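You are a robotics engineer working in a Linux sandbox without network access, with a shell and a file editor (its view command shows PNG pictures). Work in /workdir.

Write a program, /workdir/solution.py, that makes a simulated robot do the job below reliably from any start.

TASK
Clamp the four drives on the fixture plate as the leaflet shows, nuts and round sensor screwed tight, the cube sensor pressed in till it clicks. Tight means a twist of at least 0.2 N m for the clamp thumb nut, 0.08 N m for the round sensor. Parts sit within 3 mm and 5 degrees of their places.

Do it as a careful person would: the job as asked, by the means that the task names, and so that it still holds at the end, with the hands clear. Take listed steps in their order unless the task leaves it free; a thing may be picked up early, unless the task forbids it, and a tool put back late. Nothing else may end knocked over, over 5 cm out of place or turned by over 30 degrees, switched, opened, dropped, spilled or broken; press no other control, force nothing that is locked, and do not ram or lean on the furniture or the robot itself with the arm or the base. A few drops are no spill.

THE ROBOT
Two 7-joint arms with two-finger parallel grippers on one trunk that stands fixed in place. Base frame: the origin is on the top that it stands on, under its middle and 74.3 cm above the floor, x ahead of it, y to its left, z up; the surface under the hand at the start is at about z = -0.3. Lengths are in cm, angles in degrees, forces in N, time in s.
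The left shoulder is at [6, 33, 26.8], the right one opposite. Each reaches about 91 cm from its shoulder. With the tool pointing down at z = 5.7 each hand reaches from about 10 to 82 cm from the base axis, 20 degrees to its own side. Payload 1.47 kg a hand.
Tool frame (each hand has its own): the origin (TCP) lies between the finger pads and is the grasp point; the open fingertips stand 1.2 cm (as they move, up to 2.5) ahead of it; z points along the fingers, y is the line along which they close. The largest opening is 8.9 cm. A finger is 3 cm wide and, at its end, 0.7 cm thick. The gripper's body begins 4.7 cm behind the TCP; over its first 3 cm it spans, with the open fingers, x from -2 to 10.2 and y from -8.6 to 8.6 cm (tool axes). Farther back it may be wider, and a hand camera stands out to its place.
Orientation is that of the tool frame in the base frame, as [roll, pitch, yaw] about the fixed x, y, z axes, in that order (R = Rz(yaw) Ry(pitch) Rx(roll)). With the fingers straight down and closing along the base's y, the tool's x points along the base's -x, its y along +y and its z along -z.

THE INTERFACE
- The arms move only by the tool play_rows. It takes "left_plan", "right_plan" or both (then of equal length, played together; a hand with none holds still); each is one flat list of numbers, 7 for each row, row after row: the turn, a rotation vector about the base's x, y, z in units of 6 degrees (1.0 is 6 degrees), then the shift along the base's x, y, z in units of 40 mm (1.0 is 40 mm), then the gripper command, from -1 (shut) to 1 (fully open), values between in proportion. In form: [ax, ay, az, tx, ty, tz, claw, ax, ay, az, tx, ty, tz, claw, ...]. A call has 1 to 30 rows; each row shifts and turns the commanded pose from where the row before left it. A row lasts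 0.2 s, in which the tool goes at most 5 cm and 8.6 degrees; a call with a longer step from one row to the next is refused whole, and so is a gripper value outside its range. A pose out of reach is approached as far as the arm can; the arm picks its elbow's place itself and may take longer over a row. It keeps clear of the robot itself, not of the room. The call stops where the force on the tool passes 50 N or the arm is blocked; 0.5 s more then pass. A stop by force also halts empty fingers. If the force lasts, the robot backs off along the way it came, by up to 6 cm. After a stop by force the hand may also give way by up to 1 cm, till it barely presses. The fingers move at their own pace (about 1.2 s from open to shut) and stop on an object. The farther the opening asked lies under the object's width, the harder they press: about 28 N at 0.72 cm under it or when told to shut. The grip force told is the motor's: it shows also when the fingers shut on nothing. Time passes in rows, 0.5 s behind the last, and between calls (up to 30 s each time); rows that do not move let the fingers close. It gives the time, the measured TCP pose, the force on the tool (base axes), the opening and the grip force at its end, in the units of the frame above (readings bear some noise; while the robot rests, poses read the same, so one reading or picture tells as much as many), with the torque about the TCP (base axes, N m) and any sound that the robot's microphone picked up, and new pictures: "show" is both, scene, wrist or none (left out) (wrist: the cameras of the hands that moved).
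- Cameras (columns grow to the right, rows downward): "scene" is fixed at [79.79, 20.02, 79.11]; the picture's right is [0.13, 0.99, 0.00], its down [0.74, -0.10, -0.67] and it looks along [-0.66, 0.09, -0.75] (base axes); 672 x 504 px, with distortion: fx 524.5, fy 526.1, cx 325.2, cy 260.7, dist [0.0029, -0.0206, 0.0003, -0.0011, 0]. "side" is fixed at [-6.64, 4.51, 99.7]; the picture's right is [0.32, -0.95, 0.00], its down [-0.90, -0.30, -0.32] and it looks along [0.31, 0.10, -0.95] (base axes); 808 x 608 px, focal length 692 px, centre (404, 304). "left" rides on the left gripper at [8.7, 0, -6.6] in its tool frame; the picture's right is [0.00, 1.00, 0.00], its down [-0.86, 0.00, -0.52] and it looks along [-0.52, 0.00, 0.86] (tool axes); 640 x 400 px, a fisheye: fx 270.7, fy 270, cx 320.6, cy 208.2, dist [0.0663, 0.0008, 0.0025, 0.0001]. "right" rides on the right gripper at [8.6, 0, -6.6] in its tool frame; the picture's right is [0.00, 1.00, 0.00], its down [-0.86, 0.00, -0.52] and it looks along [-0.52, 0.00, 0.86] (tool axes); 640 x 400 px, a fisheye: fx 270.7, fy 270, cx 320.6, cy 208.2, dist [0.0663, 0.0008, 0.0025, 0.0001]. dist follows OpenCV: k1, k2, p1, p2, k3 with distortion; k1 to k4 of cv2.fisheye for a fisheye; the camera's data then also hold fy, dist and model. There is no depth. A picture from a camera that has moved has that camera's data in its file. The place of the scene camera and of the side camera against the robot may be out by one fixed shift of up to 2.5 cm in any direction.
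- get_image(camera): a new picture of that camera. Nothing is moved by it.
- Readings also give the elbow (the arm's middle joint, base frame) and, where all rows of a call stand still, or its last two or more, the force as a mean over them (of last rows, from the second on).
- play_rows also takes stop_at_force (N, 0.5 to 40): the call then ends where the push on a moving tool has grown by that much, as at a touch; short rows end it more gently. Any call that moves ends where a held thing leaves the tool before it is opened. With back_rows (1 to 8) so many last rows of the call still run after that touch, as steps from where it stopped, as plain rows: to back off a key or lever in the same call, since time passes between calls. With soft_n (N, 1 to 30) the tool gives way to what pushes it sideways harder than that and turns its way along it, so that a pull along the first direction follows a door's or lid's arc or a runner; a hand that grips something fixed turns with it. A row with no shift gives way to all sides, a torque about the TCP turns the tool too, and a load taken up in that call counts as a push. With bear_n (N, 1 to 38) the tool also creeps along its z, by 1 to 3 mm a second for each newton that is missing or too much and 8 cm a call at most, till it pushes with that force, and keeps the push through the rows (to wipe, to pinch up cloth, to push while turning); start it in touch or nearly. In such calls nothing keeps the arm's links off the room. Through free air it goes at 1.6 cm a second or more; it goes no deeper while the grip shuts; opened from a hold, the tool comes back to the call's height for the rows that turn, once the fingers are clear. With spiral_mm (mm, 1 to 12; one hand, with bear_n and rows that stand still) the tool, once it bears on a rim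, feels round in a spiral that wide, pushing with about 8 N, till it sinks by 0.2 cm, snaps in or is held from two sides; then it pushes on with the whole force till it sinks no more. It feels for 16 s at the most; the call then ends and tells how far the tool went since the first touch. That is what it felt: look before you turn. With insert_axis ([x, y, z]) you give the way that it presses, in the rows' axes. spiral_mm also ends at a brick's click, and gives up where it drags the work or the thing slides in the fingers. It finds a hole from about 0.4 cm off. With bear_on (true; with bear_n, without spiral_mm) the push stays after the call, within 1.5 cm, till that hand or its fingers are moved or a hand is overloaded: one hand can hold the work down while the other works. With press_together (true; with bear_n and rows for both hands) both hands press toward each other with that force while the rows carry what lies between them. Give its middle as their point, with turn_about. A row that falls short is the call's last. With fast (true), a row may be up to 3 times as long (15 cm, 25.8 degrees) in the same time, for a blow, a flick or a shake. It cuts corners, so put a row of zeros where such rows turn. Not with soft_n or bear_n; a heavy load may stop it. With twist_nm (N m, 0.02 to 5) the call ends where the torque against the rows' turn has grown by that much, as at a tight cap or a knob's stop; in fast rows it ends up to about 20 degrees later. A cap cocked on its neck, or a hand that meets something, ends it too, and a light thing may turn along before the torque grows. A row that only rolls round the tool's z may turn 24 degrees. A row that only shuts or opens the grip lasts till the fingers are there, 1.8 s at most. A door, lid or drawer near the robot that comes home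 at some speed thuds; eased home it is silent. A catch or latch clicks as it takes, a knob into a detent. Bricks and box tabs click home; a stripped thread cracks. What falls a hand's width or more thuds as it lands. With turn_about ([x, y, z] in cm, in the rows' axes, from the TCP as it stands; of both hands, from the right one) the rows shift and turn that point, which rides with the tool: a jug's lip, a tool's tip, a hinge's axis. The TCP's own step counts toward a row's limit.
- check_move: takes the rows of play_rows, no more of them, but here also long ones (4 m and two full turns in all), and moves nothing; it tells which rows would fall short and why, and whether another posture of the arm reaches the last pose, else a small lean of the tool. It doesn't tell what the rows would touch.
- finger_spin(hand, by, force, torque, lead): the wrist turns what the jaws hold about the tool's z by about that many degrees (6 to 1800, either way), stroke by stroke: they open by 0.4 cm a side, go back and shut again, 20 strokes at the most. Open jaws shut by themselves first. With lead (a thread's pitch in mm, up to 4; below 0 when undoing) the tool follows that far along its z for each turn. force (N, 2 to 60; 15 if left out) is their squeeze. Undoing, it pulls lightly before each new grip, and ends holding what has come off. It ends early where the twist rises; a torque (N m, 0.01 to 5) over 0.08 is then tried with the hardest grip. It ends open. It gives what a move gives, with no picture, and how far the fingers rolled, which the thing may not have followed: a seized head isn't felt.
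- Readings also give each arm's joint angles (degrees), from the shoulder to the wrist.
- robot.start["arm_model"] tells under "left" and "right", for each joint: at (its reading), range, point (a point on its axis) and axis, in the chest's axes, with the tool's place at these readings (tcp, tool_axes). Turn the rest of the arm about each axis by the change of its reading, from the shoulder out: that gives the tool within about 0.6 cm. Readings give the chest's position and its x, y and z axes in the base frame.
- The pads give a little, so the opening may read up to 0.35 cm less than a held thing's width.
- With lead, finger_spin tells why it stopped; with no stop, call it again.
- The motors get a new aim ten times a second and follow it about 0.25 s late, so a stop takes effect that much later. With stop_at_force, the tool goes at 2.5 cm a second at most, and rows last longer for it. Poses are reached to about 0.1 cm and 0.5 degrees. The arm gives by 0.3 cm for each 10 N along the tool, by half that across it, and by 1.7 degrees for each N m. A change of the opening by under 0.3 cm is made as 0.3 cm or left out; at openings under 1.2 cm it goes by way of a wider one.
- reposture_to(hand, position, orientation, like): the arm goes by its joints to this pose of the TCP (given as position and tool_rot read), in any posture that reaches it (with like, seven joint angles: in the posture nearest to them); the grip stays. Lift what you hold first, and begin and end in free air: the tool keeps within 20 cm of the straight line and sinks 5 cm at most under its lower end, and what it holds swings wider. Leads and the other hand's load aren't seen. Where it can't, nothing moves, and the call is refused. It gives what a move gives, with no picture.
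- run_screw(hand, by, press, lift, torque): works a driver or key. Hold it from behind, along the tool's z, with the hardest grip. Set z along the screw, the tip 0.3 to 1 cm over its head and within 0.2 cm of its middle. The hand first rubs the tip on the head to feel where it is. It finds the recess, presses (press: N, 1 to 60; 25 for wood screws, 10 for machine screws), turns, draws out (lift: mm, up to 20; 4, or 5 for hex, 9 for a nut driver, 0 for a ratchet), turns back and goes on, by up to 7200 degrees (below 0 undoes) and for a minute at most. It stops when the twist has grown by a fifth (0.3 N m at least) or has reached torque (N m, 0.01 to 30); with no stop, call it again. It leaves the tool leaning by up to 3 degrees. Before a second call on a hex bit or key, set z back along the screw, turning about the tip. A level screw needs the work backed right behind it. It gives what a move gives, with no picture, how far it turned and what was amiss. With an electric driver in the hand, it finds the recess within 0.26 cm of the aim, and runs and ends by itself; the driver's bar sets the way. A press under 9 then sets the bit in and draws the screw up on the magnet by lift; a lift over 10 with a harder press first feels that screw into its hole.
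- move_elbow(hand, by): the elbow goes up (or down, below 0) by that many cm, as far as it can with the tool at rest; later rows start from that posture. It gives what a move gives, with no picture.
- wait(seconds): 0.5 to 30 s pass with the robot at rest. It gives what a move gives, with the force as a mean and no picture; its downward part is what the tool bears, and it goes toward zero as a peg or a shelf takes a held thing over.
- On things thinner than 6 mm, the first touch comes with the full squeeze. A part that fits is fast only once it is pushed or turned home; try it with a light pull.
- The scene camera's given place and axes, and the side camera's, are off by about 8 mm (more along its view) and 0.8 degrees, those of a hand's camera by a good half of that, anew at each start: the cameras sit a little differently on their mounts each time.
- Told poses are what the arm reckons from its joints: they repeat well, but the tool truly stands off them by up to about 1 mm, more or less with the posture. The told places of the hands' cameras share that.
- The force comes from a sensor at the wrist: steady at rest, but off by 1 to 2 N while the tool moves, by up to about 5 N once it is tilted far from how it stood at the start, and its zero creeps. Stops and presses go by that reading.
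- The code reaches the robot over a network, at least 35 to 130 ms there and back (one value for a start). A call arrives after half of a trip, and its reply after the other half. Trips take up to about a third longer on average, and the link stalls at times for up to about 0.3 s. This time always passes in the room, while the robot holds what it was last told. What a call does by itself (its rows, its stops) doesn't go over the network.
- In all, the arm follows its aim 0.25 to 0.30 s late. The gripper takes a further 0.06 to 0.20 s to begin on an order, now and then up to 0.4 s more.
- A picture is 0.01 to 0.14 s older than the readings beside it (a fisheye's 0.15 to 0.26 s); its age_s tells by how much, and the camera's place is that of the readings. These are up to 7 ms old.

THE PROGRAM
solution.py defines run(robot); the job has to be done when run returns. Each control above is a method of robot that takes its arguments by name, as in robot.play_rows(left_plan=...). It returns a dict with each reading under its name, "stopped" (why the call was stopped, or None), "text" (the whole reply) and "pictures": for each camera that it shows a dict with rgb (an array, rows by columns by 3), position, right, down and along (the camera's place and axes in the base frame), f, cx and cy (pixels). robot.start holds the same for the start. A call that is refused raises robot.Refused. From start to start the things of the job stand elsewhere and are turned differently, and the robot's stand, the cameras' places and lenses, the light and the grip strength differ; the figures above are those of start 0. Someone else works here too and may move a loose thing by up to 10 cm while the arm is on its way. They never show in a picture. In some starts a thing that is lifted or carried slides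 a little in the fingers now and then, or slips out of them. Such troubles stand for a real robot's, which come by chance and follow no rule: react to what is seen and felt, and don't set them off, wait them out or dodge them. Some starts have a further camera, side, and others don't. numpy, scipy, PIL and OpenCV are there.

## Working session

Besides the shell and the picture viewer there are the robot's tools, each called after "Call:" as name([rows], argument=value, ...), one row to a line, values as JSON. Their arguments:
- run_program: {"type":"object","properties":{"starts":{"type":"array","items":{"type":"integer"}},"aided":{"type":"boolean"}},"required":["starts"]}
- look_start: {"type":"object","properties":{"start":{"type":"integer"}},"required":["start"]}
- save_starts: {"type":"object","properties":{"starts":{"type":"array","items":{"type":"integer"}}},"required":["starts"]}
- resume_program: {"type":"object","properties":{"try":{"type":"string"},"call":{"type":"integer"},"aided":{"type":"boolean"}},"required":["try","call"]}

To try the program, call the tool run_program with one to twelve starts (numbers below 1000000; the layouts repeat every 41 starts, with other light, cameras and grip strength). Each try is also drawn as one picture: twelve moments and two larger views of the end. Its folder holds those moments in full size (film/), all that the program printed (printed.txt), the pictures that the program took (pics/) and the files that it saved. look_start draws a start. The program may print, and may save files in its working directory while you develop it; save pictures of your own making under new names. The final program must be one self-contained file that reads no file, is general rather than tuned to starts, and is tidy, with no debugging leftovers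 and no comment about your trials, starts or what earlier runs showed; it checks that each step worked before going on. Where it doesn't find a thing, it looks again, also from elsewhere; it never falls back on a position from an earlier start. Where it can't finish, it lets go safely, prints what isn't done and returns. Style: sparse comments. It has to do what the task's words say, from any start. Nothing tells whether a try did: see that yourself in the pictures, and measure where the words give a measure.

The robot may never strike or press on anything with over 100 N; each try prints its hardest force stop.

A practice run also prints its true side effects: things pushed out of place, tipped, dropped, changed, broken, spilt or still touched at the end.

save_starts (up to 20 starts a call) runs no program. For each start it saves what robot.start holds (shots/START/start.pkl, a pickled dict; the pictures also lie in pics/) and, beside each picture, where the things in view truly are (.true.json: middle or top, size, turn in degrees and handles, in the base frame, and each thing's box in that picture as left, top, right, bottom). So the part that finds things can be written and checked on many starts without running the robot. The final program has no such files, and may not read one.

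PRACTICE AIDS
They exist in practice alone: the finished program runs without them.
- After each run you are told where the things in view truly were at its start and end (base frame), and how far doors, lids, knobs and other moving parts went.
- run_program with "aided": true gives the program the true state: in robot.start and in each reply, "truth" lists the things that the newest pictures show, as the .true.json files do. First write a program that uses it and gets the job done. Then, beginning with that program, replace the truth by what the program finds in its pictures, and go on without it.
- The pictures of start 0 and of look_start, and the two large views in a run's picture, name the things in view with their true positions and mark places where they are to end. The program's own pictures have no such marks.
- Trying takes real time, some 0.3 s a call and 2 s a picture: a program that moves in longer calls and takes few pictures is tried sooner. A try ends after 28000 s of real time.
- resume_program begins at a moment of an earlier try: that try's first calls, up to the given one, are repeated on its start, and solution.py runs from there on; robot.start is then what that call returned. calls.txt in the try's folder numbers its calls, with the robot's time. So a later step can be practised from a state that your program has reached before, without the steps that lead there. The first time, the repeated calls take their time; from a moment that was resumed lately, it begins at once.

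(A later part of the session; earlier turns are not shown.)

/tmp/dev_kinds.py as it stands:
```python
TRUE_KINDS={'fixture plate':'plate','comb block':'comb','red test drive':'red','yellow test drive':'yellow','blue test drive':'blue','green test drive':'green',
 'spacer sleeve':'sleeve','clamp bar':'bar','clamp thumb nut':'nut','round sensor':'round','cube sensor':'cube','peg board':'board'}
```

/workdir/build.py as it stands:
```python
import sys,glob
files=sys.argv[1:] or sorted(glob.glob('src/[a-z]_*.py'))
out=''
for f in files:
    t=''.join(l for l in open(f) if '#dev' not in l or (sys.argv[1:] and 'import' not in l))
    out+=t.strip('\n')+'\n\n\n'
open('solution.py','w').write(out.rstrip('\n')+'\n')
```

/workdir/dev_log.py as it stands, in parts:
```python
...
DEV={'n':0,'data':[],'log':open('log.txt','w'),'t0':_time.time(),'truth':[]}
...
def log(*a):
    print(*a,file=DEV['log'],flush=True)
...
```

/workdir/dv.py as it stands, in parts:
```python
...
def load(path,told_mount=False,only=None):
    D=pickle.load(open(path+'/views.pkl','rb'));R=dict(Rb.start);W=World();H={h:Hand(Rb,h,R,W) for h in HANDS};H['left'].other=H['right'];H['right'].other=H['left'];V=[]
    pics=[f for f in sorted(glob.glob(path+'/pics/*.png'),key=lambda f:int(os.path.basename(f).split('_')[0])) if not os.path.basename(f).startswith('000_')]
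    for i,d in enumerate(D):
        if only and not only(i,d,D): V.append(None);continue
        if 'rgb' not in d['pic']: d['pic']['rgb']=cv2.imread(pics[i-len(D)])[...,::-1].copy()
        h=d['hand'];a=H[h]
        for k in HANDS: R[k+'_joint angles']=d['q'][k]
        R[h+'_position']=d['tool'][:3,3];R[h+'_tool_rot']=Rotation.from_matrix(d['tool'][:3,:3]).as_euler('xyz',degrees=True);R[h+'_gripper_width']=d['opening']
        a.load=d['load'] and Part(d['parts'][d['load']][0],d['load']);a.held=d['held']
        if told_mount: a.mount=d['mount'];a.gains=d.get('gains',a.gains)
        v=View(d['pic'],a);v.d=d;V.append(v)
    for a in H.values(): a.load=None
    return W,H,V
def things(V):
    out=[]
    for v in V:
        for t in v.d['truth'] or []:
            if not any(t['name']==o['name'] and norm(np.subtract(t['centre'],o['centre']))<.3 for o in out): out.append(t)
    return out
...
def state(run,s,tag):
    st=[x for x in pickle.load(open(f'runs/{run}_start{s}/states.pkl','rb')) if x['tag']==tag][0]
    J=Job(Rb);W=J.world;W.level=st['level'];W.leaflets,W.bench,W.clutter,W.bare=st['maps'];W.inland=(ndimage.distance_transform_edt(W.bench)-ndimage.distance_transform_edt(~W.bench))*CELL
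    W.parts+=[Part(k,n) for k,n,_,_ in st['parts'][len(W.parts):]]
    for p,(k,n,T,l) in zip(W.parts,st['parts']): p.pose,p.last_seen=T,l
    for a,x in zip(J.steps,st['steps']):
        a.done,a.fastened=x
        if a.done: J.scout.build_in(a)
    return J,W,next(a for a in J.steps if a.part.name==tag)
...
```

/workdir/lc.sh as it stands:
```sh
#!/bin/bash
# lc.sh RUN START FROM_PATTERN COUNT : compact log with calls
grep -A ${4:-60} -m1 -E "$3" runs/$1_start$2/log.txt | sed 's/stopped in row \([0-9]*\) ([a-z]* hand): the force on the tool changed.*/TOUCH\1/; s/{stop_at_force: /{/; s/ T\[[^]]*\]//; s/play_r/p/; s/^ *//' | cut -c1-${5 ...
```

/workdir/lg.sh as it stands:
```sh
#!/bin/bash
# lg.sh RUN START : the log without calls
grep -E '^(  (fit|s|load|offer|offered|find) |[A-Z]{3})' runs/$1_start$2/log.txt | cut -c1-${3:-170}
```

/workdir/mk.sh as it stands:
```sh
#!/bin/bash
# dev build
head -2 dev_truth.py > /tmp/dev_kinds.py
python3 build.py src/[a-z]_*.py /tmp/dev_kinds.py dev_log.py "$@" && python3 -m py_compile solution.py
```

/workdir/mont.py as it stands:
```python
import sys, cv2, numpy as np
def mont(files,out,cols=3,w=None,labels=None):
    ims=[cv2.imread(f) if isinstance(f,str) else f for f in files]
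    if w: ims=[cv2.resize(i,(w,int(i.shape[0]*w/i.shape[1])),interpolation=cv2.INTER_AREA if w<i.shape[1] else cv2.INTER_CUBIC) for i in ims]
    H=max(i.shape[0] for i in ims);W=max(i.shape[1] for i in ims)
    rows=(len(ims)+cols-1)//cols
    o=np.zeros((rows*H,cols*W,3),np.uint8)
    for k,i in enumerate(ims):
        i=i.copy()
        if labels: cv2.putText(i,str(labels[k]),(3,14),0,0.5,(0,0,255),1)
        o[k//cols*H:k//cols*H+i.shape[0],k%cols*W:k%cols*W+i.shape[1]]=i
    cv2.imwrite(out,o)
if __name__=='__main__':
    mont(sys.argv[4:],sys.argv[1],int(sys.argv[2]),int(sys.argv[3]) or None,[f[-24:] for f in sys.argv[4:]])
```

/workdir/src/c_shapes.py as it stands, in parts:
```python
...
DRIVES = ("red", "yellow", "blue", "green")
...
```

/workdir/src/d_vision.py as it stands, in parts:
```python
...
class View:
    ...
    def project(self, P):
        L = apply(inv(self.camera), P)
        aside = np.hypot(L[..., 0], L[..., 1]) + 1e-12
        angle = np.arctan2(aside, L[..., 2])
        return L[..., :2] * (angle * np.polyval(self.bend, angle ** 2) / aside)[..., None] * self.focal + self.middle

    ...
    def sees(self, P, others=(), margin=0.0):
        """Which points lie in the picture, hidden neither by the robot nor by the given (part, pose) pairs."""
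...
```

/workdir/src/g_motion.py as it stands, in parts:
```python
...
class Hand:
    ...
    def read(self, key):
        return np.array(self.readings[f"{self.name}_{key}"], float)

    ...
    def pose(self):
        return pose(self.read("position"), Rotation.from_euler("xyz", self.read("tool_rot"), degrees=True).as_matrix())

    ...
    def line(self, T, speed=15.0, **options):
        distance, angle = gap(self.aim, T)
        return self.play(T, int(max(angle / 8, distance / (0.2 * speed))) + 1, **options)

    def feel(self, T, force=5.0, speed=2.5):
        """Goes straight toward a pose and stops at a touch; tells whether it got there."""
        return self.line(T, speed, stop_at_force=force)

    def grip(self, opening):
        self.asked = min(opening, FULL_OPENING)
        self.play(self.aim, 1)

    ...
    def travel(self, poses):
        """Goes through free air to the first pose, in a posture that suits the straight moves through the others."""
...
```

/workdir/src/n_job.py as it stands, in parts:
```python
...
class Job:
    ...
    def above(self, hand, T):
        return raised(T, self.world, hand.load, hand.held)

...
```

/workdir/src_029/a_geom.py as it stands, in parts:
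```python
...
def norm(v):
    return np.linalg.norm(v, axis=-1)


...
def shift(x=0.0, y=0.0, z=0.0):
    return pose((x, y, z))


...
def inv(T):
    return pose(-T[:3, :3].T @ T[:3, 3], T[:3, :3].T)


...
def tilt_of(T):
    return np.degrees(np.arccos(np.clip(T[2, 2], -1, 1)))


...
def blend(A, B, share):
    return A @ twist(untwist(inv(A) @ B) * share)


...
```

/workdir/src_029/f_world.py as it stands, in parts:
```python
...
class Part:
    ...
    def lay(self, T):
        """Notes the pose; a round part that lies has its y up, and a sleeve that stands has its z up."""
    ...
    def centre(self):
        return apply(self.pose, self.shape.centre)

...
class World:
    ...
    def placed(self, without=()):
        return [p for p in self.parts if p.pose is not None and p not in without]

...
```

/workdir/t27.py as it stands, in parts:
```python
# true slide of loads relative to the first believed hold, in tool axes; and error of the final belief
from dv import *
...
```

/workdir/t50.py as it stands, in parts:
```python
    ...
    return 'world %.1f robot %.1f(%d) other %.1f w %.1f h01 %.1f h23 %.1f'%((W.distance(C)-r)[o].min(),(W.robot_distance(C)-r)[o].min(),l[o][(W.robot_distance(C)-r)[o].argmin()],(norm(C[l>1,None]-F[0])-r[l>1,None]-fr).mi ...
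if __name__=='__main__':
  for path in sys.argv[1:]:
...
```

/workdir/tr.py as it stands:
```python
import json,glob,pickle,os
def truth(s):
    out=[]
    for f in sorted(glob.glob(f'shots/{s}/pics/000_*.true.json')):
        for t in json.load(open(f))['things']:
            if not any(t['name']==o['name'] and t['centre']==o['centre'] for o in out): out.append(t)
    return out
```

```bash
cd /workdir && ./lg.sh 030 8 | grep "DRAG\|LOCATED\|PLAN\|{15}\|TROUBLE\|DONE\|comb 2 0.1\|drive 2 0.1" | cut -c1-170; ./lc.sh 030 8 "DRAG clamp" 8 150
```

```text
PLAN second comb sweep 0 ('right', 'cost 0.0', 'open 3.20', 'seat', array([21.16, 11.56,  1.04])) 0s
TROUBLE the second comb is no longer where it was
LOCATED second comb [47.12 14.2   0.76] off[0.02 0.   0.06] yaw0.2 tilt88.8/90
PLAN second comb sweep 0 None 0s
LOCATED second comb [44.96 10.26  0.93] off[ 0.06 -0.04  0.23] yaw-0.3 tilt90.5/90
PLAN second comb sweep 0 ('left', 'cost 5.0', 'open 3.90', 'bench', array([38.1 ,  7.2 ,  0.74])) 1s
  fit v14 second comb 2 0.1 e0.68 p0.97 s0.66 n361 moved [ 0.02 -0.03  0.19] off[ 0.02 -0.03  0.23] yaw-0.1 tilt89.3/90
PLAN second comb sweep 0 ('left', 'cost 0.5', 'open 4.20', 'bench', array([38.3 ,  6.45,  5.04])) 1s
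  fit v20 second comb 2 0.1 e0.60 p0.92 s0.55 n423 moved [0.08 0.06 0.2 ] off[ 0.08 -0.04  0.24] yaw-40.5 tilt90.3/90
PLAN second comb sweep 0 ('left', 'cost 0.0', 'open 3.20', 'bench', array([39.6 ,  7.2 , -0.26])) 1s
  fit v26 second comb 2 0.1 e0.67 p0.98 s0.66 n377 moved [-0.07 -0.07  0.05] off[0.03 0.23 0.09] yaw-0.3 tilt0.6/0
PLAN second comb sweep 0 ('right', 'cost 0.0', 'open 3.20', 'seat', array([21.16, 11.56,  1.04])) 0s
  fit v32 second comb 2 0.1 e0.65 p0.97 s0.63 n406 moved [-0.06 -0.04  0.09] off[-0.05  0.03  0.14] yaw0.1 tilt0.5/0
DONE second comb [ 0.07 -0.1   0.35]
PLAN red drive sweep 0 ('left', 'cost 4.2', 'open 1.35', 'seat', array([26.75, 14.6 ,  1.84])) 0s
  fit v38 red drive 2 0.1 e0.79 p0.93 s0.74 n196 moved [-0.03 -0.12  0.04] off[-0.01  0.05  0.08] yaw-0.1 tilt0.5/0
DONE red drive [0.12 0.04 0.39]
DRAG clamp bar [40.51 24.    0.54] [ 1.25 -2.17  0.  ]
LOCATED clamp bar [41.66 22.09  0.58] off[ 0.06 -0.01  0.08] yaw0.4 tilt0.4/0
DRAG first thumb nut [22.91 -5.38  1.3 ] [-4.5  0.   0. ]
LOCATED first thumb nut [21.03 -5.31  1.55] off[-0.07 -0.01  0.05] yaw14.8 tilt60.7/59
DRAG second thumb nut [8.37 4.42 0.7 ] [4.5 0.  0. ]
TROUBLE the right arm finds no way to [ 1.  4. 19.]
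LOCATED second thumb nut [8.29 4.43 0.73] off[-0.01  0.03  0.03] yaw-81.2 tilt1.9/0
DRAG cube sensor [28.13  1.85  0.53] [3.9  2.25 0.  ]
LOCATED cube sensor [32.    4.    0.72] off[0.1  0.   0.22] yaw73.4 tilt90.2/90
DRAG clamp bar [40.51 24.    0.54] [ 1.25 -2.17  0.  ]
#447 886.4 l p1  p[26.34,13.78,16.17] r[-153.2,11.9,-44.1] F[0.1,-0.5,0.4] w0.0/21.8  
#448 889.9 l repost  p[40.47,23.8,16.28] r[179.8,0.1,-180.0] F[0.2,-0.4,0.2] w0.0/21.9 q[102,-72,-68,140,-62,90,-115] d4 
#450 895.4 l p24 {5.0} p[40.45,23.8,4.25] r[179.8,0.1,-179.9] F[0.1,-0.4,0.1] w0.0/21.6  
#451 896.8 l p8 {3} p[40.48,23.81,3.82] r[179.8,0.1,-179.9] F[0.3,-0.4,0.6] w0.0/22.0  TOUCH4
#452 897.6 l p1  p[40.48,23.81,3.81] r[179.8,0.1,-179.9] F[-0.8,0.7,5.1] w0.0/22.0  
#453 900.1 l p9 {15} p[41.73,21.7,3.8] r[179.8,0.0,-180.0] F[-0.8,0.8,5.1] w0.0/22.0  
#454 902.4 l p8  p[41.71,21.66,16.29] r[179.8,0.1,-179.9] F[0.3,-0.5,0.1] w0.0/22.3  
LOCATE clamp bar
```

```bash
cd /workdir && cat > exp_drop.py <<'E'
_do1,_lift1,_bring1=Job.do,Job.lift,Job.bring
def _drop(hand):
    log('DROP',hand.load.name,DEV['mode'],(hand.pose@hand.held)[:3,3]);DEV['mode']=None
    part,hand.load=hand.load,None
    hand.grip(hand.opening+0.5);hand.load=part;hand.grip(0)
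def _expdo(self,step):
    rng=DEV.setdefault('rng',np.random.default_rng(int(abs(self.plate.pose[0,3])*1e4)))
    DEV['mode']=rng.choice(['rise','way',None],p=[.25,.25,.5])
    if step.part.kind in DRIVES and sum(p.kind=='comb' for p in self.scout.built)<2: return
    if step.part.kind in('nut','cube') and not any(p.kind=='bar' for p in self.scout.built): return
    if step.part.kind=='bar' and sum(p.kind=='sleeve' for p in self.scout.built)<2: return
    try:
        with contextlib.redirect_stdout(None): _do1(self,step)
    except Trouble as t: log('FAILED',step.part.name,t);print('FAILED',t)
def _explift(self,hand):
    if DEV['mode']=='rise':
        hand.feel(shift(z=2.5)@hand.aim,38);hand.line(blend(hand.aim,self.above(hand,hand.aim),DEV['rng'].uniform(.1,1)),8);_drop(hand)
    _lift1(self,hand)
def _expbring(self,hand,place,base,entry,sweep=0):
    if DEV['mode']=='way':
        T=self.above(hand,(base.pose@place if base else place)@inv(hand.held))
        with contextlib.suppress(NoWay): hand.travel([blend(hand.aim,T,DEV['rng'].uniform(.05,1))])
        _drop(hand)
    return _bring1(self,hand,place,base,entry,sweep)
Job.do,Job.lift,Job.bring=_expdo,_explift,_expbring
E
./mk.sh exp_drop.py
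```

```text
(no output)
```

Call:
run_program(starts=[34,35,36,37,38,39,40,43,44,45], aided=true)

```text
start 34: the program ran to its end; ended at 1935 s after 1072 calls; force stops 0; side effects: none; picture: runs/031_start34/film.png
truly, at the start (base frame, cm): fixture plate middle [27.0, 11.8, 5.5], turned -93.0 degrees; comb block middle [46.0, 10.8, 1.4], turned -86.0 degrees; comb block middle [44.3, -13.8, 1.4], turned 74.0 degrees; red test drive middle [24.3, 28.0, 4.0], turned -95.0 degrees; yellow test drive middle [24.7, 33.2, 4.0], turned -95.0 degrees; blue test drive middle [24.1, 25.4, 4.0], turned -95.0 degrees; green test drive middle [24.5, 30.6, 4.0], turned -95.0 degrees; spacer sleeve middle [35.7, -4.4, 4.1], turned -98.0 degrees; spacer sleeve middle [34.9, -10.0, 4.1], turned -98.0 degrees; clamp bar middle [39.9, 12.4, 0.7], turned -102.0 degrees; clamp thumb nut middle [15.0, 13.1, 0.8], turned 177.0 degrees; clamp thumb nut middle [6.8, 7.6, 0.8], turned -146.0 degrees; round sensor middle [14.0, 8.6, 0.7], turned 120.0 degrees; cube sensor middle [23.1, 0.4, 0.9], turned 85.0 degrees; drive fixture leaflet middle [59.3, 9.9, 13.1], turned -93.0 degrees; peg board middle [29.1, -6.3, 1.0], turned -98.0 degrees
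truly, at the end (base frame, cm): fixture plate middle [26.9, 11.8, 5.5], turned -94.0 degrees; comb block middle [31.8, 11.5, 2.7], turned 86.0 degrees; comb block middle [43.5, -7.4, 0.9], turned 95.0 degrees; red test drive middle [24.3, 28.0, 4.0], turned -95.0 degrees; yellow test drive middle [24.7, 33.2, 4.0], turned -95.0 degrees; blue test drive middle [24.1, 25.4, 4.0], turned -95.0 degrees; green test drive middle [24.5, 30.6, 4.0], turned -95.0 degrees; spacer sleeve middle [27.5, 19.0, 5.3], turned -83.0 degrees; spacer sleeve middle [26.5, 4.6, 5.3], turned -100.0 degrees; clamp bar middle [26.9, 11.9, 9.8], turned -94.0 degrees; clamp thumb nut middle [15.1, 34.0, 0.8], turned -154.0 degrees; clamp thumb nut middle [28.7, 7.2, 2.4], turned -135.0 degrees; round sensor middle [21.2, 4.8, 3.8], turned 34.0 degrees; cube sensor middle [26.9, 11.9, 11.3], turned 86.0 degrees
FAILED the first comb is not to be seen
FAILED no hand can get at the first thumb nut
FAILED the fingertips do not meet the second thumb nut
Not done: first comb, red drive, yellow drive, blue drive, green drive, first thumb nut, second thumb nut.

start 35: the program ran to its end; ended at 1700 s after 827 calls; force stops 0; side effects: none; picture: runs/031_start35/film.png
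truly, at the start (base frame, cm): fixture plate middle [17.8, 18.5, 5.1], turned 4.0 degrees; comb block middle [35.7, 37.4, 1.0], turned -86.0 degrees; comb block middle [43.7, 19.6, 1.0], turned -87.0 degrees; red test drive middle [21.8, 36.0, 3.6], turned -106.0 degrees; yellow test drive middle [23.2, 41.0, 3.6], turned -106.0 degrees; blue test drive middle [21.1, 33.5, 3.6], turned -106.0 degrees; green test drive middle [22.5, 38.5, 3.6], turned -106.0 degrees; spacer sleeve middle [36.7, 6.9, 3.8], turned -92.0 degrees; spacer sleeve middle [36.4, 1.3, 3.8], turned -92.0 degrees; clamp bar middle [37.4, 21.4, 0.4], turned -85.0 degrees; clamp thumb nut middle [43.9, 5.3, 0.5], turned 80.0 degrees; clamp thumb nut middle [42.3, -3.2, 0.5], turned -175.0 degrees; round sensor middle [15.3, 7.3, 0.4], turned 128.0 degrees; cube sensor middle [33.0, 14.3, 0.3], turned -178.0 degrees; peg board middle [30.4, 4.3, 0.6], turned -92.0 degrees; drive fixture leaflet middle [56.2, 23.2, 12.8], turned -84.0 degrees
truly, at the end (base frame, cm): fixture plate middle [17.8, 18.8, 5.1], turned 5.0 degrees; comb block middle [18.2, 14.0, 2.3], turned 5.0 degrees; comb block middle [20.5, 20.1, 2.1], turned -149.0 degrees; red test drive middle [21.8, 36.0, 3.6], turned -106.0 degrees; yellow test drive middle [23.2, 41.0, 3.6], turned -106.0 degrees; blue test drive middle [21.1, 33.5, 3.6], turned -106.0 degrees; green test drive middle [22.5, 38.5, 3.6], turned -106.0 degrees; spacer sleeve middle [10.7, 18.2, 5.0], turned -78.0 degrees; spacer sleeve middle [25.0, 19.4, 5.0], turned -81.0 degrees; clamp bar middle [17.9, 18.8, 9.5], turned 5.0 degrees; clamp thumb nut middle [25.0, 19.3, 10.8], turned 60.0 degrees; clamp thumb nut middle [10.6, 18.2, 10.8], turned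 170.0 degrees; round sensor middle [25.6, 14.2, 3.5], turned -81.0 degrees; cube sensor middle [17.9, 18.8, 10.9], turned -85.0 degrees
FAILED no hand can get at the second comb
Not done: second comb, red drive, yellow drive, blue drive, green drive.

start 36: the program ran to its end; ended at 1007 s after 557 calls; force stops 0; side effects: none; picture: runs/031_start36/film.png
truly, at the start (base frame, cm): fixture plate middle [26.0, 12.9, 4.7], turned 166.0 degrees; comb block middle [48.2, 16.5, 0.6], turned -112.0 degrees; comb block middle [42.9, 28.9, 0.6], turned -31.0 degrees; red test drive middle [29.9, 27.4, 3.2], turned -92.0 degrees; yellow test drive middle [30.0, 32.6, 3.2], turned -92.0 degrees; blue test drive middle [29.8, 24.8, 3.2], turned -92.0 degrees; green test drive middle [29.9, 30.0, 3.2], turned -92.0 degrees; spacer sleeve middle [26.5, -5.3, 3.3], turned -98.0 degrees; spacer sleeve middle [25.8, -10.9, 3.3], turned -98.0 degrees; clamp bar middle [40.9, 14.8, -0.1], turned -100.0 degrees; clamp thumb nut middle [37.0, -3.1, 0.0], turned -8.0 degrees; clamp thumb nut middle [51.1, -14.7, 0.0], turned -55.0 degrees; round sensor middle [25.7, 0.5, -0.1], turned -134.0 degrees; cube sensor middle [10.4, -4.4, 0.2], turned 156.0 degrees; drive holder middle [29.9, 28.7, 0.3], turned -92.0 degrees; drive fixture leaflet middle [63.1, 12.3, 12.4], turned -91.0 degrees
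truly, at the end (base frame, cm): fixture plate middle [25.9, 12.9, 4.7], turned 167.0 degrees; comb block middle [36.1, 9.4, 0.1], turned -104.0 degrees; comb block middle [27.0, 17.6, 1.9], turned 167.0 degrees; red test drive middle [29.9, 27.4, 3.2], turned -92.0 degrees; yellow test drive middle [30.0, 32.6, 3.2], turned -92.0 degrees; blue test drive middle [29.8, 24.8, 3.2], turned -92.0 degrees; green test drive middle [29.9, 30.0, 3.2], turned -92.0 degrees; spacer sleeve middle [32.9, 11.3, 4.5], turned -103.0 degrees; spacer sleeve middle [19.0, 14.6, 4.5], turned -97.0 degrees; clamp bar middle [47.5, 14.8, -0.1], turned -64.0 degrees; clamp thumb nut middle [37.0, -3.1, 0.0], turned -8.0 degrees; clamp thumb nut middle [51.1, -14.7, 0.0], turned -55.0 degrees; round sensor middle [19.9, 19.7, 3.1], turned 164.0 degrees; cube sensor middle [10.4, -4.4, 0.2], turned 156.0 degrees
FAILED no hand can get at the second comb
FAILED no hand can get at the clamp bar
Not done: second comb, red drive, yellow drive, blue drive, green drive, clamp bar, first thumb nut, second thumb nut, cube sensor.

start 37: the program ran to its end; ended at 879 s after 514 calls; force stops 0; side effects: none; picture: runs/031_start37/film.png
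truly, at the start (base frame, cm): fixture plate middle [26.8, 22.4, 4.7], turned -83.0 degrees; comb block middle [40.3, 41.6, 0.6], turned -107.0 degrees; comb block middle [46.0, 7.8, 0.6], turned 134.0 degrees; red test drive middle [24.4, 37.1, 3.2], turned -83.0 degrees; yellow test drive middle [23.8, 42.3, 3.2], turned -83.0 degrees; blue test drive middle [24.8, 34.5, 3.2], turned -83.0 degrees; green test drive middle [24.1, 39.7, 3.2], turned -83.0 degrees; spacer sleeve middle [36.7, 8.7, 3.4], turned -84.0 degrees; spacer sleeve middle [37.2, 3.1, 3.4], turned -84.0 degrees; clamp bar middle [39.5, 22.5, -0.1], turned -88.0 degrees; clamp thumb nut middle [15.0, 20.8, 0.1], turned 172.0 degrees; clamp thumb nut middle [45.7, 20.4, 0.1], turned -153.0 degrees; round sensor middle [12.9, -4.4, 0.0], turned 141.0 degrees; cube sensor middle [33.3, 9.2, 0.5], turned 25.0 degrees; memory strip middle [32.8, -7.3, 1.3], turned 7.0 degrees; memory strip middle [33.1, -9.7, 1.3], turned 7.0 degrees
truly, at the end (base frame, cm): fixture plate middle [26.8, 22.3, 4.7], turned -83.0 degrees; comb block middle [31.7, 22.9, 1.9], turned 97.0 degrees; comb block middle [22.0, 21.6, 1.9], turned -83.0 degrees; red test drive middle [26.4, 26.1, 4.7], turned -83.0 degrees; yellow test drive middle [26.6, 23.5, 4.7], turned -83.0 degrees; blue test drive middle [26.9, 21.0, 4.7], turned -83.0 degrees; green test drive middle [27.3, 18.4, 4.7], turned -83.0 degrees; spacer sleeve middle [29.6, 19.0, 9.1], turned -146.0 degrees; spacer sleeve middle [27.7, 15.1, 4.6], turned -95.0 degrees; clamp bar middle [39.5, 22.5, -0.1], turned -88.0 degrees; clamp thumb nut middle [15.0, 20.8, 0.1], turned 172.0 degrees; clamp thumb nut middle [45.7, 20.4, 0.1], turned -153.0 degrees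; round sensor middle [22.6, 14.3, 3.1], turned 21.0 degrees; cube sensor middle [33.3, 9.2, 0.5], turned 66.0 degrees
FAILED no hand can get at the first sleeve
Not done: first sleeve, clamp bar, first thumb nut, second thumb nut, cube sensor.

start 38: the program ran to its end; ended at 1947 s after 1120 calls; force stops 0; side effects: none; picture: runs/031_start38/film.png
truly, at the start (base frame, cm): fixture plate middle [25.8, 22.7, 4.7], turned -87.0 degrees; comb block middle [38.8, 39.8, 0.6], turned -100.0 degrees; comb block middle [42.9, 17.7, 0.6], turned 102.0 degrees; red test drive middle [22.8, 38.7, 3.2], turned -98.0 degrees; yellow test drive middle [23.6, 43.9, 3.2], turned -98.0 degrees; blue test drive middle [22.4, 36.1, 3.2], turned -98.0 degrees; green test drive middle [23.2, 41.3, 3.2], turned -98.0 degrees; spacer sleeve middle [37.1, 6.9, 3.3], turned -87.0 degrees; spacer sleeve middle [37.5, 1.3, 3.3], turned -87.0 degrees; clamp bar middle [36.6, 22.5, -0.1], turned -90.0 degrees; clamp thumb nut middle [12.5, 10.0, 0.0], turned -93.0 degrees; clamp thumb nut middle [16.1, 3.3, 0.0], turned -44.0 degrees; round sensor middle [42.7, -4.2, -0.1], turned 101.0 degrees; cube sensor middle [26.0, -2.4, 0.2], turned -87.0 degrees; memory strip middle [29.9, -7.3, 1.2], turned 3.0 degrees; peg board middle [31.1, 3.7, 0.2], turned -87.0 degrees
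truly, at the end (base frame, cm): fixture plate middle [25.8, 22.8, 4.7], turned -87.0 degrees; comb block middle [21.0, 22.6, 1.9], turned -88.0 degrees; comb block middle [30.7, 23.0, 1.9], turned 93.0 degrees; red test drive middle [25.7, 26.7, 4.7], turned -88.0 degrees; yellow test drive middle [25.9, 24.0, 4.7], turned -88.0 degrees; blue test drive middle [26.0, 21.5, 4.7], turned -88.0 degrees; green test drive middle [26.1, 18.9, 4.7], turned -88.0 degrees; spacer sleeve middle [25.5, 30.0, 4.5], turned -85.0 degrees; spacer sleeve middle [26.1, 15.6, 4.5], turned -94.0 degrees; clamp bar middle [25.9, 22.7, 9.0], turned -87.0 degrees; clamp thumb nut middle [26.1, 15.6, 10.3], turned -103.0 degrees; clamp thumb nut middle [5.9, 3.3, 0.3], turned -6.0 degrees; round sensor middle [20.9, 15.1, 3.0], turned -104.0 degrees; cube sensor middle [25.9, 22.7, 10.5], turned -87.0 degrees
FAILED no hand can get at the first thumb nut
Not done: first thumb nut.

start 39: the program ran to its end; ended at 1532 s after 869 calls; force stops 0; side effects: none; picture: runs/031_start39/film.png
truly, at the start (base frame, cm): fixture plate middle [29.2, 10.0, 4.7], turned -95.0 degrees; comb block middle [46.8, 16.9, 0.6], turned 94.0 degrees; comb block middle [44.6, -14.6, 0.6], turned 96.0 degrees; red test drive middle [27.4, 25.6, 3.2], turned -96.0 degrees; yellow test drive middle [27.9, 30.7, 3.2], turned -96.0 degrees; blue test drive middle [27.1, 23.0, 3.2], turned -96.0 degrees; green test drive middle [27.7, 28.2, 3.2], turned -96.0 degrees; spacer sleeve middle [35.1, -4.1, 3.3], turned -89.0 degrees; spacer sleeve middle [35.2, -9.7, 3.3], turned -89.0 degrees; clamp bar middle [40.5, 8.9, -0.1], turned -97.0 degrees; clamp thumb nut middle [11.1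, -4.8, 0.0], turned -84.0 degrees; clamp thumb nut middle [30.6, -8.7, 0.6], turned 159.0 degrees; round sensor middle [44.4, -3.1, -0.1], turned 139.0 degrees; cube sensor middle [15.2, -7.2, -0.1], turned 67.0 degrees; drive fixture leaflet middle [60.3, -0.3, 12.3], turned -95.0 degrees; peg board middle [28.9, -6.9, 0.2], turned -89.0 degrees
truly, at the end (base frame, cm): fixture plate middle [29.2, 9.9, 4.7], turned -94.0 degrees; comb block middle [34.1, 9.5, 1.9], turned 85.0 degrees; comb block middle [24.3, 10.3, 1.9], turned -95.0 degrees; red test drive middle [29.6, 13.8, 4.7], turned -95.0 degrees; yellow test drive middle [29.2, 11.2, 4.7], turned -95.0 degrees; blue test drive middle [29.1, 8.5, 4.7], turned -95.0 degrees; green test drive middle [28.9, 6.1, 4.7], turned -95.0 degrees; spacer sleeve middle [29.7, 17.1, 4.5], turned -96.0 degrees; spacer sleeve middle [28.7, 2.8, 4.5], turned -104.0 degrees; clamp bar middle [38.4, 7.0, -0.1], turned -95.0 degrees; clamp thumb nut middle [11.1, -4.8, 0.0], turned -84.0 degrees; clamp thumb nut middle [30.6, -8.7, 0.6], turned 159.0 degrees; round sensor middle [23.4, 2.9, 3.0], turned -105.0 degrees; cube sensor middle [15.2, -7.2, -0.1], turned 67.0 degrees
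FAILED the clamp bar is not to be seen
Not done: clamp bar, first thumb nut, second thumb nut, cube sensor.

start 40: the program ran to its end; ended at 1230 s after 743 calls; force stops 0; side effects: none; picture: runs/031_start40/film.png
truly, at the start (base frame, cm): fixture plate middle [30.4, 15.7, 5.0], turned 94.0 degrees; comb block middle [50.1, 22.0, 0.9], turned 79.0 degrees; comb block middle [45.0, -3.7, 0.9], turned -88.0 degrees; red test drive middle [32.4, 31.0, 3.5], turned -93.0 degrees; yellow test drive middle [32.6, 36.2, 3.5], turned -93.0 degrees; blue test drive middle [32.3, 28.4, 3.5], turned -93.0 degrees; green test drive middle [32.5, 33.6, 3.5], turned -93.0 degrees; spacer sleeve middle [31.3, 1.1, 3.7], turned -72.0 degrees; spacer sleeve middle [33.0, -4.2, 3.7], turned -72.0 degrees; clamp bar middle [42.3, 13.3, 0.2], turned -99.0 degrees; clamp thumb nut middle [18.9, -8.0, 1.0], turned -95.0 degrees; clamp thumb nut middle [39.6, -9.0, 0.4], turned -139.0 degrees; round sensor middle [44.9, 30.8, 0.3], turned 37.0 degrees; cube sensor middle [17.0, 20.2, 0.2], turned -125.0 degrees; drive fixture leaflet middle [63.0, 10.4, 12.7], turned -92.0 degrees; peg board middle [26.3, -3.5, 0.5], turned -72.0 degrees
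truly, at the end (base frame, cm): fixture plate middle [30.3, 15.7, 5.0], turned 94.0 degrees; comb block middle [25.4, 15.4, 2.2], turned -86.0 degrees; comb block middle [35.1, 16.1, 2.2], turned 94.0 degrees; red test drive middle [30.6, 11.8, 5.0], turned 94.0 degrees; yellow test drive middle [30.3, 14.3, 5.0], turned 94.0 degrees; blue test drive middle [30.1, 17.0, 5.0], turned 94.0 degrees; green test drive middle [30.1, 19.6, 5.0], turned 94.0 degrees; spacer sleeve middle [30.8, 8.6, 4.9], turned -123.0 degrees; spacer sleeve middle [31.0, 18.3, 9.3], turned 2.0 degrees; clamp bar middle [42.3, 13.3, 0.2], turned -99.0 degrees; clamp thumb nut middle [18.9, -8.0, 1.0], turned -95.0 degrees; clamp thumb nut middle [39.6, -9.0, 0.4], turned -139.0 degrees; round sensor middle [35.0, 23.5, 3.4], turned -78.0 degrees; cube sensor middle [17.0, 20.2, 0.2], turned -125.0 degrees
FAILED no hand can get at the second sleeve
Not done: second sleeve, clamp bar, first thumb nut, second thumb nut, cube sensor.

start 43: the program ran to its end; ended at 2263 s after 1146 calls; force stops 0; side effects: none; picture: runs/031_start43/film.png
truly, at the start (base frame, cm): fixture plate middle [29.4, 23.4, 4.9], turned -89.0 degrees; comb block middle [46.2, 29.8, 0.8], turned 94.0 degrees; comb block middle [47.1, 16.6, 0.8], turned 91.0 degrees; red test drive middle [29.8, 39.6, 3.4], turned -94.0 degrees; yellow test drive middle [30.2, 44.8, 3.4], turned -94.0 degrees; blue test drive middle [29.6, 37.0, 3.4], turned -94.0 degrees; green test drive middle [30.0, 42.2, 3.4], turned -94.0 degrees; spacer sleeve middle [30.6, 10.0, 3.6], turned -86.0 degrees; spacer sleeve middle [31.0, 4.4, 3.6], turned -86.0 degrees; clamp bar middle [40.4, 30.1, 0.1],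 turned -84.0 degrees; clamp thumb nut middle [16.3, 21.4, 0.3], turned -146.0 degrees; clamp thumb nut middle [39.0, 1.5, 0.3], turned 80.0 degrees; round sensor middle [37.9, 9.1, 0.2], turned 113.0 degrees; cube sensor middle [27.0, 10.0, 0.7], turned 19.0 degrees; drive fixture leaflet middle [60.7, 21.7, 12.6], turned -93.0 degrees; drive holder middle [29.9, 40.9, 0.5], turned -94.0 degrees
truly, at the end (base frame, cm): 
FAILED the fingertips do not meet the first comb
FAILED the fingers did not close on the second thumb nut
FAILED something is in the way of the cube sensor
Not done: first comb, red drive, yellow drive, blue drive, green drive, second thumb nut, cube sensor.

start 44: the program ran to its end; ended at 1650 s after 976 calls; force stops 0; side effects: none; picture: runs/031_start44/film.png
truly, at the start (base frame, cm): fixture plate middle [29.5, 17.2, 4.7], turned -97.0 degrees; comb block middle [41.4, 32.8, 0.6], turned 148.0 degrees; comb block middle [48.9, 19.1, 0.6], turned -111.0 degrees; red test drive middle [24.7, 34.1, 3.2], turned -87.0 degrees; yellow test drive middle [24.4, 39.3, 3.2], turned -87.0 degrees; blue test drive middle [24.9, 31.5, 3.2], turned -87.0 degrees; green test drive middle [24.6, 36.7, 3.2], turned -87.0 degrees; spacer sleeve middle [36.4, 1.3, 3.3], turned -97.0 degrees; spacer sleeve middle [35.7, -4.3, 3.3], turned -97.0 degrees; clamp bar middle [41.2, 13.8, -0.1], turned -109.0 degrees; clamp thumb nut middle [18.1, 19.6, 0.0], turned -178.0 degrees; clamp thumb nut middle [27.5, -7.2, 0.0], turned -154.0 degrees; round sensor middle [16.5, -0.3, -0.1], turned 121.0 degrees; cube sensor middle [24.1, 2.3, 0.5], turned 8.0 degrees; drive fixture leaflet middle [61.7, 13.4, 12.3], turned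 -97.0 degrees; peg board middle [29.9, -0.8, 0.2], turned -97.0 degrees
truly, at the end (base frame, cm): fixture plate middle [29.6, 17.1, 4.7], turned -96.0 degrees; comb block middle [34.4, 16.7, 1.9], turned 84.0 degrees; comb block middle [24.7, 17.7, 1.9], turned -96.0 degrees; red test drive middle [29.9, 21.1, 4.7], turned -95.0 degrees; yellow test drive middle [29.7, 18.5, 4.7], turned -96.0 degrees; blue test drive middle [29.0, 22.3, 5.8], turned -94.0 degrees; green test drive middle [29.2, 13.3, 4.7], turned -96.0 degrees; spacer sleeve middle [49.3, 15.7, -0.1], turned -166.0 degrees; spacer sleeve middle [35.7, 5.4, -0.1], turned -106.0 degrees; clamp bar middle [41.2, 13.8, -0.1], turned -109.0 degrees; clamp thumb nut middle [17.8, 19.7, 0.0], turned -179.0 degrees; clamp thumb nut middle [27.5, -7.2, 0.0], turned -154.0 degrees; round sensor middle [23.7, 10.3, 3.0], turned -150.0 degrees; cube sensor middle [24.1, 2.3, 0.5], turned 103.0 degrees
FAILED the blue drive is not to be seen
FAILED no hand can get at the first sleeve
FAILED no hand can get at the second sleeve
Not done: blue drive, first sleeve, second sleeve, clamp bar, first thumb nut, second thumb nut, cube sensor.

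start 45: the program ran to its end; ended at 2428 s after 1442 calls; force stops 0; side effects: none; picture: runs/031_start45/film.png
truly, at the start (base frame, cm): fixture plate middle [31.9, 10.5, 4.8], turned -96.0 degrees; comb block middle [50.4, 5.9, 0.7], turned -103.0 degrees; comb block middle [46.6, -11.8, 0.7], turned 82.0 degrees; red test drive middle [32.2, 27.9, 3.3], turned -101.0 degrees; yellow test drive middle [33.1, 33.1, 3.3], turned -101.0 degrees; blue test drive middle [31.7, 25.4, 3.3], turned -101.0 degrees; green test drive middle [32.6, 30.5, 3.3], turned -101.0 degrees; spacer sleeve middle [39.1, -5.4, 3.5], turned -93.0 degrees; spacer sleeve middle [38.8, -11.0, 3.5], turned -93.0 degrees; clamp bar middle [45.0, 7.6, 0.0], turned -102.0 degrees; clamp thumb nut middle [45.7, 25.2, 0.2], turned -123.0 degrees; clamp thumb nut middle [13.1, 4.8, 0.2], turned -94.0 degrees; round sensor middle [49.1, 19.6, 0.0], turned -14.0 degrees; cube sensor middle [14.1, 12.2, 0.0], turned -19.0 degrees; drive fixture leaflet middle [64.1, 6.9, 12.5], turned -96.0 degrees; peg board middle [32.8, -7.9, 0.3], turned -93.0 degrees
truly, at the end (base frame, cm): fixture plate middle [31.8, 10.8, 4.8], turned -97.0 degrees; comb block middle [26.9, 11.3, 2.0], turned -97.0 degrees; comb block middle [36.7, 10.1, 2.0], turned 83.0 degrees; red test drive middle [32.3, 14.6, 4.8], turned -97.0 degrees; yellow test drive middle [32.0, 12.0, 4.8], turned -97.0 degrees; blue test drive middle [31.6, 9.4, 4.8], turned -97.0 degrees; green test drive middle [31.4, 6.8, 4.8], turned -97.0 degrees; spacer sleeve middle [32.6, 17.9, 4.7], turned -70.0 degrees; spacer sleeve middle [30.9, 3.6, 4.7], turned -93.0 degrees; clamp bar middle [31.8, 10.8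, 9.1], turned -96.0 degrees; clamp thumb nut middle [45.8, 25.2, 0.2], turned -125.0 degrees; clamp thumb nut middle [32.6, 17.9, 10.5], turned -128.0 degrees; round sensor middle [25.8, 4.0, 3.2], turned -72.0 degrees; cube sensor middle [31.8, 10.8, 10.6], turned 174.0 degrees
truly, parts that move: laser marker power switch turns from -7 (shut) to 7 (open) degrees: -7 at the start, -7 to -7 on the way, -7 at the end
FAILED the second thumb nut is not to be seen
Not done: second thumb nut.
```

```bash
cd /workdir
cat > t57.py <<'E'
import sys,glob,re,collections
ok=collections.Counter()
for f in sorted(glob.glob(f'runs/{sys.argv[1]}_*/log.txt')):
    for seg in open(f).read().split('\nSTEP ')[1:]:
        L=seg.split('\n');d=[l for l in L if l.startswith('DROP')]
        T=[' '.join(re.sub(r'(the )?(first|second|clamp|red|blue|green|yellow|round|cube) (thumb )?\w+ ?','',l[8:]).split()[:4]) for l in L if l.startswith('TROUBLE')]
        if not d and not any('FAILED' in l for l in L): continue
        done=any(l.startswith('DONE') for l in L);name=L[0].split(' call')[0]
        mode='rise' if d and 'rise' in d[0] else 'way'
        ok[name.split()[-1] if 'sensor' not in name else name.split()[0],mode,done]+=1
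        if len(T)>2 or not done: print(f[14:-8],name,mode,'OK' if done else 'FAIL',dict(collections.Counter(T[1:])))
print(sorted(ok.items()))
E
python3 t57.py 031; grep -c "leant\|hardest press" runs/031*/log.txt | grep -v ":0"
```

```text
34 first comb way FAIL {'is not to be': 5, 'the fingertips do not': 1}
34 first thumb nut way FAIL {'no hand can get': 6}
34 second thumb nut way FAIL {'the fingertips do not': 6}
35 second comb way FAIL {'the fingers did not': 1, 'no hand can get': 5}
36 second comb way FAIL {'no hand can get': 6}
36 clamp bar way FAIL {'no hand can get': 6}
37 first sleeve way FAIL {'no hand can get': 6}
38 first thumb nut rise FAIL {'no hand can get': 6}
39 clamp bar way FAIL {'is not to be': 6}
40 second sleeve way FAIL {'no hand can get': 6}
43 first comb way FAIL {'no hand can get': 4, 'the fingertips do not': 2}
43 second thumb nut rise FAIL {'the fingers did not': 3, 'the left arm finds': 1, 'slipped out of the': 2}
43 cube sensor way FAIL {'slipped out of the': 1, 'something is in the': 5}
44 blue drive way FAIL {'is not to be': 6}
44 first sleeve way FAIL {'no hand can get': 6}
44 second sleeve way FAIL {'no hand can get': 6}
45 first comb rise OK {'something is in the': 2}
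45 second thumb nut way FAIL {'is not to be': 6}
[(('bar', 'rise', True), 1), (('bar', 'way', False), 2), (('bar', 'way', True), 1), (('comb', 'rise', True), 3), (('comb', 'way', False), 4), (('comb', 'way', True), 4), (('cube', 'rise', True), 1), (('cube', 'way', False), 1), (('cube', 'way', True), 1), (('drive', 'rise', True), 8), (('drive', 'way', False), 1), (('drive', 'way', True), 4), (('nut', 'rise', False), 2), (('nut', 'rise', True), 1), (('nut', 'way', False), 3), (('round', 'rise', True), 3), (('round', 'way', True), 1), (('sleeve', 'rise', True), 5), (('sleeve', 'way', False), 4), (('sleeve', 'way', True), 2)]
```

```bash
cd /workdir && cat > fails.py <<'E'
from dv import *
F=[('031',34,'first comb'),('031',34,'first thumb nut'),('031',34,'second thumb nut'),('031',35,'second comb'),('031',36,'second comb'),('031',36,'clamp bar'),('031',37,'first sleeve'),('031',38,'first thumb nut'),('031',39,'clamp bar'),('031',40,'second sleeve'),
('031',43,'first comb'),('031',43,'second thumb nut'),('031',43,'cube sensor'),('031',44,'blue drive'),('031',44,'first sleeve'),('031',44,'second sleeve'),('031',45,'second thumb nut')]
def case(run,s,tag,which=0):
    """State and the views of the which-th LOCATE in a step."""
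    J,W,st=state(run,s,tag);path=f'runs/{run}_start{s}'
    seg=[x for x in open(path+'/log.txt').read().split('\nSTEP ') if x.startswith(tag)][0]
    import re
    blk=re.split('\n(?:  fit|  find|LOCATED|TROUBLE the .* is not to)',seg.split('\nLOCATE ')[1:][which])[0];ns=[int(x) for x in re.findall(r'#(\d+)',blk)]
    _,H,V=load(path,True,lambda k,d,D:ns[0]<=d['n']<=ns[-1]+3);i=max(k for k,v in enumerate(V) if v);V=[v for v in V if v]
    D=pickle.load(open(path+'/views.pkl','rb'));nxt=D[min(i+1,len(D)-1)]['parts']
    for p in W.parts:
        p.pose=None
        if nxt[p.name][1] is not None: p.lay(nxt[p.name][1])
    return J,W,st,V
def true_of(V,st,J):
    c=[t for t in things(V) if TRUE_KINDS.get(t['name'])==st.part.kind and not any(norm(p.centre-t['centre'])<1 for p in J.world.placed([st.part]) if p.kind==st.part.kind)]
    return c[0] if c else None
if __name__=='__main__':
    ims=[]
    for f in F:
        J,W,st,V=case(*f);p=st.part;t=true_of(V,st,J)
        print(f[1:],len(V),t and (t['centre'],t['tilt']),'believed',None if p.pose is None else (p.centre.round(1),round(tilt_of(p.pose))))
        c=np.array(t['centre']) if t else V[0].eye*[1,1,0]
        v=max(V,key=lambda v:v.sees(c[None])[0]/norm(v.eye-c));u=v.project(c);k=250/2/75
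        im=cv2.warpAffine(v.rgb[...,::-1].copy(),np.array([[k,0,125-k*u[0]],[0,k,125-k*u[1]]]),(250,250),flags=cv2.INTER_CUBIC);cv2.putText(im,f'{f[1]} {f[2][-9:]}',(3,14),0,.5,(0,0,255),1);ims.append(im)
    ims+=[ims[0]*0]*(-len(ims)%6);cv2.imwrite('v/a.png',np.vstack([np.hstack(ims[i:i+6]) for i in range(0,len(ims),6)]))
E
OMP_NUM_THREADS=1 python3 fails.py
```

```text
(34, 'first comb') 4 ([31.8, 11.5, 2.7], 0) believed None
(34, 'first thumb nut') 4 ([15.1, 34.0, 0.8], 180) believed None
(34, 'second thumb nut') 4 ([28.7, 7.2, 2.4], 90) believed (array([28.7,  7.2,  2.4]), 93)
(35, 'second comb') 4 ([20.6, 19.7, 2.1], 103) believed None
(36, 'second comb') 4 ([36.9, 9.2, 0.1], 90) believed (array([36.8,  9.1,  0.1]), 89)
(36, 'clamp bar') 4 ([47.5, 14.8, -0.1], 180) believed None
(37, 'first sleeve') 4 ([29.5, 19.3, 9.1], 90) believed (array([26.2, 22.2,  1.6]), 86)
(38, 'first thumb nut') 4 ([5.9, 3.3, 0.3], 90) believed (array([5.9, 3.3, 0.4]), 90)
(39, 'clamp bar') 4 ([38.4, 7.0, -0.1], 180) believed None
(40, 'second sleeve') 4 ([31.0, 18.3, 9.3], 90) believed (array([29.6, 15.7,  1.7]), 94)
(43, 'first comb') 4 ([30.3, 24.1, 1.9], 79) believed None
(43, 'second thumb nut') 4 ([14.9, 17.8, 0.3], 180) believed (array([14.9, 17.8,  0.3]), 180)
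(43, 'cube sensor') 4 None believed (array([28.2, 10.1,  0.7]), 91)
(44, 'blue drive') 4 ([29.0, 22.2, 5.8], 29) believed None
(44, 'first sleeve') 4 ([49.3, 15.7, -0.1], 90) believed (array([29.2, 19.9,  1.2]), 88)
(44, 'second sleeve') 4 ([49.3, 15.7, -0.1], 90) believed (array([ 28.8, -12.4,  -0.4]), 91)
(45, 'second thumb nut') 11 ([45.8, 25.2, 0.2], 0) believed None
```

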